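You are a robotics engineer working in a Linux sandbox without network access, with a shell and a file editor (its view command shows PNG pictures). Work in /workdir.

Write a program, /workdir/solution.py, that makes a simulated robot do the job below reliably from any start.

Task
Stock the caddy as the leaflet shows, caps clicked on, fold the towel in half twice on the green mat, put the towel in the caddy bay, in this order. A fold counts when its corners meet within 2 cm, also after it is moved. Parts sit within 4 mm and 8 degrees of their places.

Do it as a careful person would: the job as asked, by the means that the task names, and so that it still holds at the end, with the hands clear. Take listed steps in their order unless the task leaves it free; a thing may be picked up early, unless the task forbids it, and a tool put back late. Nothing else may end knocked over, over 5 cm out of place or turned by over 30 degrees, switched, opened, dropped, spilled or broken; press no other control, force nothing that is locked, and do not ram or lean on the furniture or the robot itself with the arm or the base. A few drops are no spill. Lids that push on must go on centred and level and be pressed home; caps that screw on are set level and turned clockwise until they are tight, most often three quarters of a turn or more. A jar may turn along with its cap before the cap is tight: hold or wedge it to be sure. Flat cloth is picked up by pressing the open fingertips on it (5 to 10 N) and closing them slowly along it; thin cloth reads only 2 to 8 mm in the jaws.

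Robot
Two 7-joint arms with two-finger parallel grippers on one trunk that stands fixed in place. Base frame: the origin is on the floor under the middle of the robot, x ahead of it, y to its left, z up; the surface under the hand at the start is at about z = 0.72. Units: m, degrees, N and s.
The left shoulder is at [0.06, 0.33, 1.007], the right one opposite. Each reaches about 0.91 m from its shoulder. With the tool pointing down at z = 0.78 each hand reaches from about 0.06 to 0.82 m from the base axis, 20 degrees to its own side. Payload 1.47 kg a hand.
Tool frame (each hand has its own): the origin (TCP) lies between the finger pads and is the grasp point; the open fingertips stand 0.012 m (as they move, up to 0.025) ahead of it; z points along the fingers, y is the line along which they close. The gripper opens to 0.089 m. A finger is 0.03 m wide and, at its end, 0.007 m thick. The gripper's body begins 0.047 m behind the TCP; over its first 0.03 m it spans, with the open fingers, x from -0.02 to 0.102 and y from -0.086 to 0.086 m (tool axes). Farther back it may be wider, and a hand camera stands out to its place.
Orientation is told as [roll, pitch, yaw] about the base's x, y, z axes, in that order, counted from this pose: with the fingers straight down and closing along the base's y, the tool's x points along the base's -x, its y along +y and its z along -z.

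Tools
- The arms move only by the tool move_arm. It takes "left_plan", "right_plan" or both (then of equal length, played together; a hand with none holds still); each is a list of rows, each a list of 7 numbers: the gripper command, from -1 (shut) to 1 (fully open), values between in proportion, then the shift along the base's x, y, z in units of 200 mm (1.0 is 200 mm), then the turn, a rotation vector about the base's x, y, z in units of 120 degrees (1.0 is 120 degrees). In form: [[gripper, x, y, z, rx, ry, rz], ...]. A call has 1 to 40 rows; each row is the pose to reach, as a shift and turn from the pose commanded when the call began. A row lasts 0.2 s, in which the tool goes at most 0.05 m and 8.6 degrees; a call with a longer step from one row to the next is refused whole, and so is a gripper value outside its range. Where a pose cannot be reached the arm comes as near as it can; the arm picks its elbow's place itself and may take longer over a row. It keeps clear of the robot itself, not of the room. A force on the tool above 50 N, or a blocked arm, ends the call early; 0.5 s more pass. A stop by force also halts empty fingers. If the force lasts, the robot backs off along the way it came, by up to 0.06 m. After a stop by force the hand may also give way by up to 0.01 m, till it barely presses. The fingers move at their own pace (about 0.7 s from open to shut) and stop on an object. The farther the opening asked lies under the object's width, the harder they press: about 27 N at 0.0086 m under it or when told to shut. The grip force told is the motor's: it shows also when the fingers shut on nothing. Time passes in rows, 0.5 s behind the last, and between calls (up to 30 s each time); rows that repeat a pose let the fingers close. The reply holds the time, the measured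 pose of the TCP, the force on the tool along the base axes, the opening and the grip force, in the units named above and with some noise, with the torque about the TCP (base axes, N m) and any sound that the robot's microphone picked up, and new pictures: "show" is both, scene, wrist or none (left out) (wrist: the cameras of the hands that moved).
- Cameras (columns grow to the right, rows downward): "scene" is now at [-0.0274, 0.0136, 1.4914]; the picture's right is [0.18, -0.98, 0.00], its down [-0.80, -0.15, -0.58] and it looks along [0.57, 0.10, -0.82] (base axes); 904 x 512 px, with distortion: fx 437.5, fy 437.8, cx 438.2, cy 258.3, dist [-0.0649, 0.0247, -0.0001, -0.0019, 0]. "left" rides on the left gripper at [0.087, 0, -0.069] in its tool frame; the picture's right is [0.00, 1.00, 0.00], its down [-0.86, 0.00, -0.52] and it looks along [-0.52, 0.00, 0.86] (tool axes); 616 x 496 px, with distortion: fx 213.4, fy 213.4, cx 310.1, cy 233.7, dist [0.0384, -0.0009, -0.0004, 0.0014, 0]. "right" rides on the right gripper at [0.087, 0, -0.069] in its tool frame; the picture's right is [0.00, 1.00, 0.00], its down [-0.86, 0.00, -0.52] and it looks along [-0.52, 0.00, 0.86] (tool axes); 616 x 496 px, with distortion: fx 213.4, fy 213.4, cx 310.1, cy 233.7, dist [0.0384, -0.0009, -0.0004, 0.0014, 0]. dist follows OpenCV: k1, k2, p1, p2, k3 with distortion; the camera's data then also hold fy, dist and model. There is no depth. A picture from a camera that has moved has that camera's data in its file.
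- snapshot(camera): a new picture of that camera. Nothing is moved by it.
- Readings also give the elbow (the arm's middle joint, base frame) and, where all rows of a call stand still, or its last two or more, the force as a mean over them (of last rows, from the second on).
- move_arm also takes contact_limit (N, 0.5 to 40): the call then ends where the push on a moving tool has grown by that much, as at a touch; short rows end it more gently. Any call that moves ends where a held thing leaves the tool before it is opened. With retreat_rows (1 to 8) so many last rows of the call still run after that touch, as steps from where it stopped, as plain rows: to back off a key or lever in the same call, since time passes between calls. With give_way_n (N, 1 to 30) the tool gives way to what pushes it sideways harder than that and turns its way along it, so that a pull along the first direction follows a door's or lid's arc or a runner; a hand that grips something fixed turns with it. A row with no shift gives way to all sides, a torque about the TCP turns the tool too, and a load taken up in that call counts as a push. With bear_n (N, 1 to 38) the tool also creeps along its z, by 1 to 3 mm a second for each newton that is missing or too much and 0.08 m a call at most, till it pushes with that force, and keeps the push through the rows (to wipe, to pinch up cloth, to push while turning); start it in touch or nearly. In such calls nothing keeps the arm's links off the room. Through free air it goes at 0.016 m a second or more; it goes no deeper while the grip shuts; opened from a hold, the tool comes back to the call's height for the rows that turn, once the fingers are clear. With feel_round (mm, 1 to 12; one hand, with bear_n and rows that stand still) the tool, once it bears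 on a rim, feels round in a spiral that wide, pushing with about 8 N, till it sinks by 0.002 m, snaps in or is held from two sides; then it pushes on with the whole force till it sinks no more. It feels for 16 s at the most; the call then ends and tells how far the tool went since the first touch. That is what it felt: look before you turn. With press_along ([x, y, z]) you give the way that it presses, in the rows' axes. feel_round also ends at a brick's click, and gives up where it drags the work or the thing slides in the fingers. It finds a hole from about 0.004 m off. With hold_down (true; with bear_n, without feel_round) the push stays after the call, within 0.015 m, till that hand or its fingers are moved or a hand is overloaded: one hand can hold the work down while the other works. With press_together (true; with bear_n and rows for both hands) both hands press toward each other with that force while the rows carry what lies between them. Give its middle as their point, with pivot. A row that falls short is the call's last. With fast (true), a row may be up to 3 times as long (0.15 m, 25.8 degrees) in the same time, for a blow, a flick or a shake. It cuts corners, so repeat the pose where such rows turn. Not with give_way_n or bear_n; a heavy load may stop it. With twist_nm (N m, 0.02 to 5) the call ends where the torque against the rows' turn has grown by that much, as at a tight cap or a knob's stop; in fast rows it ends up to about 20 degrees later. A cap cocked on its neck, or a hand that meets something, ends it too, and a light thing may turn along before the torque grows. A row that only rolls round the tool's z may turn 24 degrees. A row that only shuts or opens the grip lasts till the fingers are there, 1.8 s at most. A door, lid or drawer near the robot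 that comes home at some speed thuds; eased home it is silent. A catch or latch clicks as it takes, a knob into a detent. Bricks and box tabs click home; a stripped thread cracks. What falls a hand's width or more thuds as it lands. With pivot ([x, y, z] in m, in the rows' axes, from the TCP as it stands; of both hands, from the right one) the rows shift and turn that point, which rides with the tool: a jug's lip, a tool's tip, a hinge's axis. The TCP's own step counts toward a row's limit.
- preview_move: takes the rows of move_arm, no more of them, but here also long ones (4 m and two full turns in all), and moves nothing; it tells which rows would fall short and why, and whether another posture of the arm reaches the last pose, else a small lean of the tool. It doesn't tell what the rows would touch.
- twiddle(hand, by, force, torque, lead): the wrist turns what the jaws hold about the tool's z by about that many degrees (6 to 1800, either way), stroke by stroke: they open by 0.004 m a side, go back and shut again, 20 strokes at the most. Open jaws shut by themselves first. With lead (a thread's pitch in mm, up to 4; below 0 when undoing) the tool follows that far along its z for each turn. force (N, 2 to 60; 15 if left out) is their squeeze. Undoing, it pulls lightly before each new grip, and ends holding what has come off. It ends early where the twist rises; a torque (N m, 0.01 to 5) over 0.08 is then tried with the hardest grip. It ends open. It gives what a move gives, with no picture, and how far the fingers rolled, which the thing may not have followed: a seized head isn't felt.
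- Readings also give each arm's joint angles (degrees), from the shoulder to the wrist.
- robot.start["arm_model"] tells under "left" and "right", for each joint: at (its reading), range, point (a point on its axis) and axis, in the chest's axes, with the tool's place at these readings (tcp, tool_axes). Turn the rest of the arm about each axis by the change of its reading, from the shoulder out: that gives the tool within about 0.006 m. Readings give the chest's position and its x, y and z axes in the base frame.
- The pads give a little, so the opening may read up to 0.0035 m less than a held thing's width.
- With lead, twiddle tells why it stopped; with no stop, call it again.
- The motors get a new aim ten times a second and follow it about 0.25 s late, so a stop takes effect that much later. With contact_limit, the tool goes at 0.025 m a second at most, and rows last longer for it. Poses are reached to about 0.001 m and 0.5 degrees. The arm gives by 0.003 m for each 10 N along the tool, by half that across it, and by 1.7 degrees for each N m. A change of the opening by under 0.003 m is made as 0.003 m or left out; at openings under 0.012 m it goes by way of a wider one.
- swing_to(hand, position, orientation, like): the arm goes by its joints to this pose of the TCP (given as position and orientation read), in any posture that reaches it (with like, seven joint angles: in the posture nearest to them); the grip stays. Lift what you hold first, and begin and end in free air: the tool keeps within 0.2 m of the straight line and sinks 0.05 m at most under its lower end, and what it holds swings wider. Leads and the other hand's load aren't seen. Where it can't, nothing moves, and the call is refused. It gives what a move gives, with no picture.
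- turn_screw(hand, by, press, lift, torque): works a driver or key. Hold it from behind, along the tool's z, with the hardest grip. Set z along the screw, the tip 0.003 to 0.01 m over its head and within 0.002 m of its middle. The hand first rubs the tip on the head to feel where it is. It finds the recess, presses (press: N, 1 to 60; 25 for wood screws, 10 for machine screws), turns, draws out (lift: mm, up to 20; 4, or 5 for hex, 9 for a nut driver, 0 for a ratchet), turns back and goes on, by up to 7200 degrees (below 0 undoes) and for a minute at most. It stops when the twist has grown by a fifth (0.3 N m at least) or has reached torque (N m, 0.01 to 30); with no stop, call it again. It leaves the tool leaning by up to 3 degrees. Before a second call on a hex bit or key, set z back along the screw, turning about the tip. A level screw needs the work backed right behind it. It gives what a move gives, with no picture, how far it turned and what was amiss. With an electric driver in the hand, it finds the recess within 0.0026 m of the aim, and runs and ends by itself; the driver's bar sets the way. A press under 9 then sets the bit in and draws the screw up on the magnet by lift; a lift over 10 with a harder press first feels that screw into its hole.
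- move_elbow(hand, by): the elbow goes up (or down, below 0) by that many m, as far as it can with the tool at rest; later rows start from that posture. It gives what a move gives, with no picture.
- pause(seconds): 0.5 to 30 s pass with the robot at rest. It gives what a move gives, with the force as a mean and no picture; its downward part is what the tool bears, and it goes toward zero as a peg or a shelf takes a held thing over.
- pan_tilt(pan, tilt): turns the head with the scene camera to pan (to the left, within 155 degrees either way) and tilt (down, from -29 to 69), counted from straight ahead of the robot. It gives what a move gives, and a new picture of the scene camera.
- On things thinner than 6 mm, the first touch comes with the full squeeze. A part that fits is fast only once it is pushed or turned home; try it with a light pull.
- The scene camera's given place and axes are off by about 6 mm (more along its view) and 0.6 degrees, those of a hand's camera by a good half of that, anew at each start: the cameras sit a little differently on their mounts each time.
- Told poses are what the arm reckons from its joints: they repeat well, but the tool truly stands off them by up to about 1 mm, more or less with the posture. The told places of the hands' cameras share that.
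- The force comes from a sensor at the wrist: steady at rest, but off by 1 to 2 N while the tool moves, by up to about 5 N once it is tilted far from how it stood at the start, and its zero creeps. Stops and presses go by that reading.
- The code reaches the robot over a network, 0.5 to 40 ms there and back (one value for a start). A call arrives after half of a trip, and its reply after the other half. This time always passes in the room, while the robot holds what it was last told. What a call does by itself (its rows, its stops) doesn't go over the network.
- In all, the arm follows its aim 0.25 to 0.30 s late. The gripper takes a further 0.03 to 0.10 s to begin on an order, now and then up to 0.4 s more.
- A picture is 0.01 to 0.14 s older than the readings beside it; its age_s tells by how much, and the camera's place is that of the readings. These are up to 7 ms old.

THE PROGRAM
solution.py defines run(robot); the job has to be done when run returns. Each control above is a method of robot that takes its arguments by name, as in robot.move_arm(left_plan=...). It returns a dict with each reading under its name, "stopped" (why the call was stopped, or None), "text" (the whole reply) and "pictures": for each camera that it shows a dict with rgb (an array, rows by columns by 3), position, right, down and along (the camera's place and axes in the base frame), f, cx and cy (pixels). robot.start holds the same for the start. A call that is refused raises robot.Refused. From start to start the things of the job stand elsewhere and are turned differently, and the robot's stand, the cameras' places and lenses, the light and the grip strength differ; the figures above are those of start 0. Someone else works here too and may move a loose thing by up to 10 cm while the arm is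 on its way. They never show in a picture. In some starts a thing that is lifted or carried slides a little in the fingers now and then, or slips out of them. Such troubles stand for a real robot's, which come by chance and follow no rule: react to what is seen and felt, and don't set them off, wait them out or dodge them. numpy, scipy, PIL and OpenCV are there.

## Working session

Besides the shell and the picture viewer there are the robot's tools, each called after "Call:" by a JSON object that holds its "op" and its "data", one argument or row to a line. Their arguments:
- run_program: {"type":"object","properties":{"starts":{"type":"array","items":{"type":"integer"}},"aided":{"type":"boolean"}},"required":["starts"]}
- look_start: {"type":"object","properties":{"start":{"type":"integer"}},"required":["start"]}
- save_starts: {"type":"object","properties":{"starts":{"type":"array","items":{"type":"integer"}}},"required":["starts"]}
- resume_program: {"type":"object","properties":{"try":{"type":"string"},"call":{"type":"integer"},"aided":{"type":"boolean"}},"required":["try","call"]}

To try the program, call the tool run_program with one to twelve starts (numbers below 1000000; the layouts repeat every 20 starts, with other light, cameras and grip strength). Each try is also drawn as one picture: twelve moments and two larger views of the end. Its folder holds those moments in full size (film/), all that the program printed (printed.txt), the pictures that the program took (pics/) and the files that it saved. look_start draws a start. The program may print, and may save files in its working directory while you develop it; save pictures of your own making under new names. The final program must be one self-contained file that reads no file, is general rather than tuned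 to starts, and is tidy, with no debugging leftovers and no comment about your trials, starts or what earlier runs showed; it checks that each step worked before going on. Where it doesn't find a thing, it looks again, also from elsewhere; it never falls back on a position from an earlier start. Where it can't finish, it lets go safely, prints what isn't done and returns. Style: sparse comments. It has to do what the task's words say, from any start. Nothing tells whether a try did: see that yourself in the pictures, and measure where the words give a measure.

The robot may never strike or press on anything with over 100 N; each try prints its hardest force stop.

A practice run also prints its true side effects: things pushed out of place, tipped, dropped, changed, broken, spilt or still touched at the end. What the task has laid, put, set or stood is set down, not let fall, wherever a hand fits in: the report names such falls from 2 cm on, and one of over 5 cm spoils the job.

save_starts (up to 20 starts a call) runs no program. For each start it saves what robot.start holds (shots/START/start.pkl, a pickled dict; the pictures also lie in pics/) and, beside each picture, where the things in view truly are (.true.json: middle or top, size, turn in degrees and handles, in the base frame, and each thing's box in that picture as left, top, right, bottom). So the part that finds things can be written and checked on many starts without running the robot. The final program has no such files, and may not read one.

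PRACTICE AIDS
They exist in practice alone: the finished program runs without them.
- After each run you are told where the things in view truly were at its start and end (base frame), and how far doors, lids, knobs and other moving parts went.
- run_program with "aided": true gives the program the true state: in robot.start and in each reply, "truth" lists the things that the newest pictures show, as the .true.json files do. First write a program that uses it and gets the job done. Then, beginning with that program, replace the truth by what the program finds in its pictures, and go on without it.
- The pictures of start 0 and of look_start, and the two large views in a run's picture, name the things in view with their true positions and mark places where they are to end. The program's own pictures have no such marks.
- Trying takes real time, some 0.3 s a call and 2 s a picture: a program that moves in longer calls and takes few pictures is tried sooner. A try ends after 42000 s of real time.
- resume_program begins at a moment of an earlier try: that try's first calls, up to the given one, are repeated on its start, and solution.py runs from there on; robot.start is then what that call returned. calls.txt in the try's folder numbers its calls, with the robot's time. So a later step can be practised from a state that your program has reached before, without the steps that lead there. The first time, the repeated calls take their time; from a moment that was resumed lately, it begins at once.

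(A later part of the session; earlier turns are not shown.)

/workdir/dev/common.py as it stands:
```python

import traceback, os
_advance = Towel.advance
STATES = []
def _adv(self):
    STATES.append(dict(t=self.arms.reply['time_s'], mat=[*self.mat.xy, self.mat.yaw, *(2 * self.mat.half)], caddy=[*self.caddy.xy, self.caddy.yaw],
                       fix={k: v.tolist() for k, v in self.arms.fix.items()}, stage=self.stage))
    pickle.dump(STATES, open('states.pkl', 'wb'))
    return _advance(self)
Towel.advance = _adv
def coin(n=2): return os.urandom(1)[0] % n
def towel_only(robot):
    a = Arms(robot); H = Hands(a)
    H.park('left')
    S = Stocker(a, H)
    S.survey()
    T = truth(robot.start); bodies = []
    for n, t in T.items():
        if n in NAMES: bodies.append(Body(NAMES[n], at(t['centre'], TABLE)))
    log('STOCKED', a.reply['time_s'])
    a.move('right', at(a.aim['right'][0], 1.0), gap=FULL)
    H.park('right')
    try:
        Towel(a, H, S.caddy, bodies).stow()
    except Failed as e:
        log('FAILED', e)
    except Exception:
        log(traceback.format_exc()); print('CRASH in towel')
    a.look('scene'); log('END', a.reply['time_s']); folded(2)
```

```bash
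cd /workdir && for s in 426 429 432; do echo "=== $s"; sed -n '/STOCKED/,$p' runs/058_start$s/log.txt | cut -c1-170; done
```

```text
=== 426
STOCKED 302.4
mat [0.66  0.149] -0.19 [0.4576 0.3977] {'scene': [-0.001, -0.0025, 0.0009, 0.002, -0.0014, 0.0085], 'left': [0.0001, 0.0029, -0.002, -0.0004, -0.0039, -0.0009], 'right':
brink 338.9 0.0128 [-0.3  1.2  0.2] stopped in row 8 (left hand): the force on the tool changed by as much as was asked; the commanded pose now lies on the row's line, as
STEP 346.4 loose
   true [[0.65, 0.141, 0.723], [0.716, 0.068, 0.752], [0.704, 0.002, 0.723], [0.507, 0.107, 0.723]] open 0.29 top 0.779 DIST [73, 103, 147, 149, 215, 223]
   quad [[0.736, 0.168], [0.529, 0.178], [0.508, 0.033], [0.695, -0.026]] sides [0.207 0.146 0.195 0.198] skew 0.002 gaps [0.019 0.042 0.019 0.025] filled 0.922
  scoop left [0.574 0.174] -60 from [0.577 0.173] true corner 0 at 83 z 0.723
   pinch 362.8 {'left': 0.0048}
  tail 0.218 33 true corner 2 at 10 z 0.723
  scoop left [0.67  0.131] 39 from [0.685 0.139] true corner 2 at 7 z 0.723
   !! 388.4 ['stopped in row 2 (left hand): the held thing left the tool; the commanded pose is now the measured one'] [[52, 54, -37, 94, 12, 30, 59]]
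   pinch 391.3 {'left': 0.0027}
  tail 0.419 31 true corner 0 at 9 z 0.737
  scoop right [0.508 0.017] 34 from [0.518 0.022] true corner 0 at 4 z 0.737
   !! 415.1 ['stopped in row 2 (right hand): the held thing left the tool; the commanded pose is now the measured one'] [[36, 34, 1, 122, -8, 0, 6]]
   pinch 417.8 {'right': 0.0024}
   span 0.438 [0.0024, 0.0024]
  seams {'left': 41, 'right': 50} right ['true corner 1 at 3 z 0.723', 'true corner 3 at 4 z 0.723']
  scoop right [0.538 0.191] 16 from [0.54  0.194] true corner 3 at 1 z 0.723
   pinch 450.3 {'right': 0.0027}
   span 0.205 [0.0027, 0.0027]
   press 470.9 {'left': (np.float64(-2.3), [1.0, 6.6, 3.5]), 'right': (np.float64(-5.6), [-0.5, -6.0, 4.5])}
   press 478.6 {'left': (np.float64(-1.7), [0.1, 0.7, 3.6]), 'right': (np.float64(-2.2), [0.2, -0.6, 4.1])}
STEP 486.0 loose
   true [[0.765, 0.002, 0.723], [0.756, 0.124, 0.724], [0.488, 0.31, 0.724], [0.443, 0.08, 0.724]] open 0.68 top 0.754 DIST [122, 234, 316, 326, 331, 414]
   quad [[0.808, 0.203], [0.512, 0.291], [0.43, 0.075], [0.769, -0.004]] sides [0.309 0.231 0.348 0.21 ] skew 0.007 gaps [0.006 0.001 0.018 0.01 ] filled 0.996
  scoop left [0.492 0.313] -54 from [0.494 0.311] true corner 2 at 5 z 0.724
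   pinch 502.1 {'left': 0.0024}
  tail 0.408 36 true corner 0 at 6 z 0.723
  scoop left [0.525 0.026] 34 from [0.529 0.027] true corner 0 at 3 z 0.723
   pinch 530.9 {'left': 0.0024}
  tail 0.399 44 true corner 2 at 8 z 0.742
  scoop right [0.547 0.007] 42 from [0.556 0.012] true corner 2 at 14 z 0.742
   pinch 560.6 {'right': 0.0036}
   span 0.416 [0.0024, 0.004]
  seams {'left': 51, 'right': 39} left ['true corner 3 at 8 z 0.737', 'true corner 1 at 10 z 0.735']
  scoop left [0.566 0.094] 31 from [0.571 0.102] true corner 3 at 12 z 0.737
   pinch 589.1 {'left': 0.0024}
   span 0.202 [0.0024, 0.0036]
   press 608.3 {'left': (np.float64(-2.1), [0.6, 6.5, 3.2]), 'right': (np.float64(-5.9), [-1.4, -7.1, 3.7])}
   press 616.7 {'left': (np.float64(-0.5), [0.4, -0.4, 4.0]), 'right': (np.float64(-3.6), [0.7, -0.8, 3.8])}
STEP 625.0 loose
   true [[0.805, 0.321, 0.723], [0.557, 0.313, 0.723], [0.419, 0.103, 0.741], [0.499, 0.32, 0.735]] open 0.51 top 0.743 DIST [60, 231, 248, 252, 306, 444]
   quad [[0.69, 0.375], [0.457, 0.286], [0.457, 0.086], [0.816, 0.28]] sides [0.249 0.2   0.408 0.158] skew 0.012 gaps [0.03  0.035 0.005 0.016] filled 0.979
  scoop left [0.415 0.1  ] 31 from [0.426 0.104] true corner 2 at 5 z 0.741
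   pinch 645.2 {'left': 0.004}
FAILED time
END 645.2
   true [[0.805, 0.321, 0.723], [0.557, 0.313, 0.723], [0.411, 0.111, 0.755], [0.498, 0.32, 0.735]] open 0.49 top 0.758 DIST [61, 227, 248, 251, 307, 448]
=== 429
STOCKED 286.9
mat [0.5606 0.2509] 0.17 [0.4612 0.4013] {'scene': [-0.0002, -0.0033, -0.0138, 0.0036, 0.0046, 0.0106], 'left': [0.0033, -0.0002, -0.0016, -0.0023, 0.0, 0.0013], 'right':
brink 323.0 0.0105 [-0.1  3.1  0.1] stopped in row 10 (left hand): the force on the tool changed by as much as was asked; the commanded pose now lies on the row's line, a
STEP 329.5 loose
   true [[0.581, 0.255, 0.723], [0.578, 0.144, 0.744], [0.582, 0.116, 0.725], [0.492, 0.307, 0.79]] open 0.21 top 0.82 DIST [34, 113, 123, 139, 190, 221]
   quad [[0.651, 0.25], [0.496, 0.394], [0.49, 0.19], [0.561, 0.089]] sides [0.211 0.204 0.124 0.184] skew 0.140 gaps [0.001 0.083 0.008 0.029] filled 0.829
  scoop left [0.52  0.305] -42 from [0.563 0.334] true corner 3 at 28 z 0.79
  scoop left [0.481 0.294] -11 from [0.52  0.305] true corner 3 at 27 z 0.794
  scoop left [0.46  0.261] 14 from [0.481 0.294] true corner 3 at 18 z 0.783
   pinch 346.9 {'left': 0.006}
  tail 0.197 47 true corner 1 at 7 z 0.723
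  scoop left [0.606 0.248] 45 from [0.609 0.25 ] true corner 1 at 8 z 0.723
   pinch 378.7 {'left': 0.0107}
  tail 0.387 32 true corner 2 at 5 z 0.724
  scoop right [0.476 0.108] 33 from [0.478 0.111] true corner 2 at 1 z 0.724
   pinch 411.2 {'right': 0.0035}
   span 0.397 [0.0032, 0.0035]
  seams {'left': 7, 'right': 10} right ['true corner 3 at 3 z 0.723', 'true corner 1 at 95 z 0.723']
  scoop right [0.456 0.279] -13 from [0.457 0.267] true corner 1 at 85 z 0.723
   pinch 437.9 {'right': 0.0025}
   span 0.222 [0.0032, 0.0025]
   press 458.5 {'left': (np.float64(-4.1), [-1.1, 0.9, 5.7]), 'right': (np.float64(-4.5), [-0.9, 0.5, 2.9])}
   press 466.8 {'left': (np.float64(-2.7), [0.4, 0.6, 4.4]), 'right': (np.float64(-2.6), [-0.8, 0.0, 4.5])}
STEP 476.1 loose
   true [[0.457, 0.363, 0.726], [0.569, 0.385, 0.738], [0.604, 0.087, 0.723], [0.399, 0.11, 0.723]] open 0.7 top 0.747 DIST [115, 206, 260, 300, 313, 324]
   quad [[0.605, 0.375], [0.407, 0.416], [0.311, 0.154], [0.619, 0.07]] sides [0.202 0.279 0.319 0.305] skew 0.037 gaps [0.009 0.003 0.025 0.015] filled 0.981
  scoop left [0.399 0.409] -52 from [0.407 0.412] true corner 0 at 73 z 0.726
   pinch 491.1 {'left': 0.0035}
  tail 0.366 39 true corner 2 at 9 z 0.723
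  scoop left [0.421 0.198] 29 from [0.431 0.194] true corner 2 at 3 z 0.723
   !! 516.0 ['stopped in row 2 (left hand): the held thing left the tool; the commanded pose is now the measured one'] [[-21, 16, 40, 146, -85, 28, 126]]
   pinch 519.0 {'left': 0.008}
  tail 0.413 42 true corner 0 at 7 z 0.726
  scoop right [0.482 0.067] 40 from [0.489 0.07 ] true corner 0 at 1 z 0.726
   pinch 546.9 {'right': 0.0027}
   span 0.429 [0.0035, 0.0027]
  seams {'left': 11, 'right': 32} right ['true corner 1 at 4 z 0.74', 'true corner 3 at 12 z 0.735']
  scoop right [0.453 0.304] 6 from [0.463 0.309] true corner 3 at 12 z 0.735
   pinch 576.1 {'right': 0.0015}
   span 0.208 [0.0035, 0.002]
   press 598.3 {'left': (np.float64(-4.6), [3.8, 6.6, 4.2]), 'right': (np.float64(-4.8), [-5.0, -5.7, 3.9])}
   press 606.5 {'left': (np.float64(-1.9), [-0.3, 0.2, 7.2]), 'right': (np.float64(-2.3), [-0.4, 0.0, 4.3])}
STEP 614.9 loose
   true [[0.622, 0.033, 0.73], [0.432, 0.162, 0.732], [0.398, 0.404, 0.723], [0.64, 0.354, 0.723]] open 0.77 top 0.746 DIST [230, 245, 247, 283, 322, 433]
   quad [[0.666, 0.37], [0.388, 0.415], [0.368, 0.179], [0.628, 0.011]] sides [0.281 0.237 0.31  0.362] skew 0.117 gaps [0.017 0.007 0.003 0.031] filled 0.966
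  scoop left [0.381 0.403] -44 from [0.383 0.401] true corner 2 at 17 z 0.723
   pinch 629.7 {'left': 0.0025}
FAILED time
END 629.7
   true [[0.622, 0.033, 0.73], [0.432, 0.162, 0.732], [0.392, 0.397, 0.761], [0.636, 0.36, 0.723]] open 0.75 top 0.762 DIST [230, 240, 250, 284, 327, 432]
=== 432
STOCKED 286.8
mat [0.5603 0.2502] 0.24 [0.4588 0.3989] {'scene': [0.0007, -0.0012, 0.0009, 0.0134, 0.0012, -0.0], 'left': [0.0, 0.0005, -0.0072, 0.0002, -0.0031, 0.0017], 'right': [0.0
brink 325.4 0.0126 [-0.3  0.8  0.5] stopped in row 8 (left hand): the force on the tool changed by as much as was asked; the commanded pose now lies on the row's line, as
STEP 331.8 loose
   true [[0.581, 0.252, 0.723], [0.667, 0.16, 0.742], [0.664, 0.137, 0.735], [0.424, 0.193, 0.723]] open 0.31 top 0.777 DIST [24, 127, 142, 168, 246, 247]
   quad [[0.65, 0.3], [0.397, 0.235], [0.487, 0.111], [0.671, 0.096]] sides [0.261 0.153 0.185 0.205] skew 0.057 gaps [0.022 0.05  0.008 0.034] filled 0.890
  scoop left [0.426 0.192] -4 from [0.429 0.194] true corner 3 at 2 z 0.723
   pinch 352.6 {'left': 0.0024}
  tail 0.4 45 true corner 1 at 6 z 0.727
  scoop left [0.443 0.116] 45 from [0.447 0.12 ] true corner 1 at 1 z 0.727
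   pinch 387.5 {'left': 0.0027}
  tail 0.413 28 true corner 3 at 3 z 0.723
  scoop right [0.394 0.161] 27 from [0.395 0.162] true corner 3 at 2 z 0.723
   pinch 417.4 {'right': 0.0027}
   span 0.442 [0.0027, 0.0027]
  seams {'left': 10, 'right': 30} right ['true corner 2 at 3 z 0.723', 'true corner 0 at 3 z 0.723']
  scoop right [0.41  0.296] 13 from [0.416 0.281] true corner 0 at 2 z 0.723
   pinch 444.9 {'right': 0.0068}
   span 0.233 [0.0027, 0.0071]
   press 466.9 {'left': (np.float64(-4.9), [-1.4, 0.7, 4.8]), 'right': (np.float64(-4.8), [-0.5, -1.2, 4.1])}
   press 474.4 {'left': (np.float64(-2.2), [-0.3, 0.6, 3.0]), 'right': (np.float64(-2.5), [-0.7, -1.0, 3.9])}
STEP 483.3 loose
   true [[0.322, 0.182, 0.721], [0.405, 0.436, 0.725], [0.738, 0.331, 0.723], [0.643, 0.048, 0.723]] open 0.95 top 0.737 DIST [267, 299, 348, 349, 442, 455]
   quad [[0.737, 0.329], [0.409, 0.439], [0.328, 0.168], [0.65, 0.05]] sides [0.346 0.283 0.342 0.292] skew 0.018 gaps [0.005 0.01  0.009 0.006] filled 0.994
   pinch 505.7 {'left': 0.002, 'right': 0.0024}
   span 0.252 [0.002, 0.0024]
STEP 521.6 strip
   true [[0.515, 0.164, 0.727], [0.532, 0.456, 0.723], [0.52, 0.469, 0.713], [0.52, 0.175, 0.726]] open 0.52 top 0.736 DIST [12, 20, 281, 293, 294, 305]
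   quad [[0.374, 0.479], [0.341, 0.177], [0.518, 0.164], [0.545, 0.445]] sides [0.303 0.177 0.282 0.174] skew 0.010 gaps [0.009 0.012 0.003 0.012] filled 1.006
   EVEN 528.9 seen [24, 2] -13 true [[13, -12], [-4, -11]] z [-9, 4, 1, 5]
   press 537.5 {'left': (np.float64(0.7), [-2.1, 1.7, 5.2]), 'right': (np.float64(1.5), [0.4, 2.5, 5.1])}
   EVEN 541.8 seen [9, 3] -2 true [[-2, -7], [0, 0]] z [2, 3, 1, 1]
  M round 551.9 o 0.0401 from tip [[-292, -112, 2], [7, -107, 1], [0, -105, 0]] K1 in 298 goal err  {}
  M shut 556.7 o 0.002 from tip [[-292, -112, 2], [7, -107, 1], [0, -105, 0]] K1 in 298 goal err  {'grip': 28.2}
  M drawn 558.3 o 0.002 from tip [[-296, -109, 2], [0, -109, -9], [-9, -107, -6]] K1 in 286 goal err  {'lack': 0.023}
  M round 563.1 o 0.0452 from tip [[-280, -33, 3], [16, -33, -7], [7, -32, -4]] K1 in 286 goal err  {}
  M shut 567.6 o 0.0024 from tip [[-280, -33, 3], [17, -33, -2], [7, -32, -3]] K1 in 286 goal err  {'grip': 27.9}
  M pulled 571.5 o 0.0024 from tip [[-272, -31, -47], [20, -30, 0], [4, -32, -9]] K1 in 149 goal err  {'depth': 0.019}
  M upright 573.9 o 0.0024 from tip [[-155, -31, -120], [5, -32, 16], [5, -33, 2]] K1 in 149 goal err [-3, -8] {'axis': 83.709, 'lack': 0.019}
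  M pulled 577.3 o 0.0024 from tip [[-270, -35, -47], [20, -27, -3], [6, -31, -11]] K1 in 128 goal err  {'depth': 0.019}
  M upright 579.9 o 0.0024 from tip [[-151, -42, -120], [5, -33, 16], [3, -34, 2]] K1 in 128 goal err [-3, -7] {'axis': 84.307, 'lack': -0.001}
  M lean 582.1 o 0.0024 from tip [[-46, -33, -78], [-5, -33, 15], [1, -35, 2]] K1 in 128 goal err  {}
  M down 584.3 max 25 plies [[15, -7], [8, -6], [18, -6]] z [3, 2, 26, 16] K1-tip [-18, -28, -13] 0.0024
  M free 587.8 max 19 plies [[16, -5], [-3, -4], [16, -6]] z [3, 2, 6, 5] K1-tip [12, -37, -87] 0.0136
STEP 591.9 packet
   true [[0.559, 0.334, 0.725], [0.567, 0.349, 0.727], [0.563, 0.331, 0.728], [0.566, 0.349, 0.724]] open 0.25 top 0.755 DIST [3, 6, 17, 17, 18, 19]
   quad [[0.405, 0.507], [0.394, 0.352], [0.562, 0.332], [0.578, 0.456]] sides [0.156 0.169 0.126 0.18 ] skew 0.025 gaps [0.02  0.011 0.003 0.001] filled 1.026
   SQUARE 596.8 plies [[16, -6], [-3, -4], [16, -7]] z [3, 2, 6, 5] max 19 seen top [16, -7] corner [-3, -7] lowest [-3, -6]
   press 603.7 {'left': (np.float64(1.0), [0.5, 2.9, 5.0])}
   SQUARE 606.3 plies [[16, -6], [-2, -4], [12, -4]] z [3, 2, 6, 6] max 18 seen top [13, -4] corner [-2, -6] lowest [-2, -6]
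   press 612.4 {'left': (np.float64(1.5), [-0.2, 3.0, 5.5])}
   SQUARE 614.3 plies [[16, -7], [-5, -4], [8, -4]] z [3, 2, 6, 6] max 21 seen top [9, -6] corner [-5, -6] lowest [-2, -6]
  M round 619.7 o 0.05 from tip [[-109, -65, 1], [-130, -63, 5], [-117, -63, 5]] K1 in 129 goal err  {}
  M shut 624.4 o 0.0122 from tip [[-109, -65, 1], [-130, -63, 5], [-117, -63, 5]] K1 in 129 goal err  {'grip': 27.0}
  M round 631.2 o 0.0503 from tip [[-108, -79, 1], [-128, -77, 5], [-115, -77, 5]] K1 in 129 goal err  {}
  M shut 640.5 o 0.0122 from tip [[-108, -79, 1], [-128, -77, 5], [-115, -77, 4]] K1 in 129 goal err  {'grip': 26.0}
  M round 645.7 o 0.0503 from tip [[-111, -53, 1], [-131, -51, 5], [-118, -51, 5]] K1 in 129 goal err  {}
  M shut 650.2 o 0.0109 from tip [[-111, -53, 1], [-131, -51, 5], [-118, -51, 5]] K1 in 129 goal err  {'grip': 26.3}
  M hanging 654.2 max 55 plies [[-4, -9], [-19, -4], [-19, -31]] z [42, 52, 22, 70] K1-tip [16, -40, -128] 0.0041
  M flipped 661.1 max 54 plies [[-13, -8], [2, 12], [-31, -17]] z [13, 2, -35, -3] K1-tip [122, -53, -3] 0.0041
  M turned 666.6 max 54 plies [[-8, -10], [-5, 14], [-20, -26]] z [7, 0, -35, -2] K1-tip [-2, -94, -43] 0.0299
  M round 672.4 o 0.066 from tip [[22, -12, -1], [1, 7, -35], [16, -31, -3]] K1 in -27 goal err  {}
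  M shut 686.7 o 0.0051 from tip [[22, -14, 1], [-6, 5, -2], [16, -31, -3]] K1 in -28 goal err  {'grip': 3.7}
  M kclamp 686.7 max 43 plies [[-8, -6], [-36, 14], [-14, -23]] z [4, 2, -1, -2] K1-tip [30, -8, 3] 0.0051
  M overbay 695.6 max 287 plies [[1, -7], [2, 14], [95, -49]] z [313, 306, 280, 47] K1-tip [-2, -9, 29] 0.0041
  M laid 702.6 max 249 plies [[3, -6], [13, 13], [226, -105]] z [48, 42, 18, 35] K1-tip [-11, -8, 27] 0.0041
  M released 705.9 max 275 plies [[11, -3], [10, 16], [256, -99]] z [12, 11, 32, 33] K1-tip [-22, -15, -91] 0.0201
STEP 711.1 stowed
   true [[0.591, -0.231, 0.734], [0.821, -0.081, 0.755], [0.584, -0.214, 0.754], [0.6, -0.224, 0.733]] open 0.24 top 0.781 DIST [11, 27, 28, 264, 272, 275]
FAILED time spoilt
END 711.1
   true [[0.591, -0.231, 0.734], [0.821, -0.081, 0.755], [0.584, -0.214, 0.754], [0.6, -0.224, 0.733]] open 0.24 top 0.781 DIST [11, 27, 28, 264, 272, 275]
```

```bash
cd /workdir; ls; wc -l src/*; cat dev/final.py; cat dev/mks.sh
```

```text
__pycache__
dev
old
pics
runs
shots
solution.py
src
start0
tmp
    67 src/00_head.py
   185 src/10_motion.py
   140 src/20_caddy.py
   308 src/30_parts.py
    95 src/35_grips.py
   187 src/40_mat.py
    71 src/50_cloth.py
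   608 src/60_towel.py
   452 src/70_stock.py
    28 src/90_run.py
  2141 total
# builds the tidy single file: final.py [out]
import ast, glob, sys, re
src = ''.join(open(f).read() for f in sorted(glob.glob('/workdir/src/[0-9]*.py')))
DEV = {'log', 'rec', 'mark', 'brief', 'folded'}
drop = set()
for node in ast.walk(ast.parse(src)):
    if isinstance(node, ast.Expr) and isinstance(node.value, ast.Call) and getattr(node.value.func, 'id', None) in DEV:
        drop |= set(range(node.lineno, node.end_lineno + 1))
out = ''.join(l for i, l in enumerate(src.splitlines(True), 1) if i not in drop)
tree = ast.parse(out)
names = [n.name for n in ast.walk(tree) if isinstance(n, (ast.FunctionDef, ast.ClassDef))] + \
        [t.id for n in tree.body if isinstance(n, ast.Assign) for x in n.targets for t in ast.walk(x) if isinstance(t, ast.Name)]
print('unused:', [n for n in names if len(re.findall(r'\b' + n + r'\b', out)) < 2 and n not in ('run',)])
open(sys.argv[1] if len(sys.argv) > 1 else '/workdir/solution.py', 'w').write(out)
print(len(out.splitlines()), 'lines')
#!/bin/bash
cd /workdir; cat src/[0-8]*.py dev/dbg.py dev/common.py "$@" > solution.py; python3 -c "import ast;ast.parse(open('solution.py').read())"; python3 -m pyflakes solution.py 2>/dev/null | grep undefined; wc -l solution.py
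```

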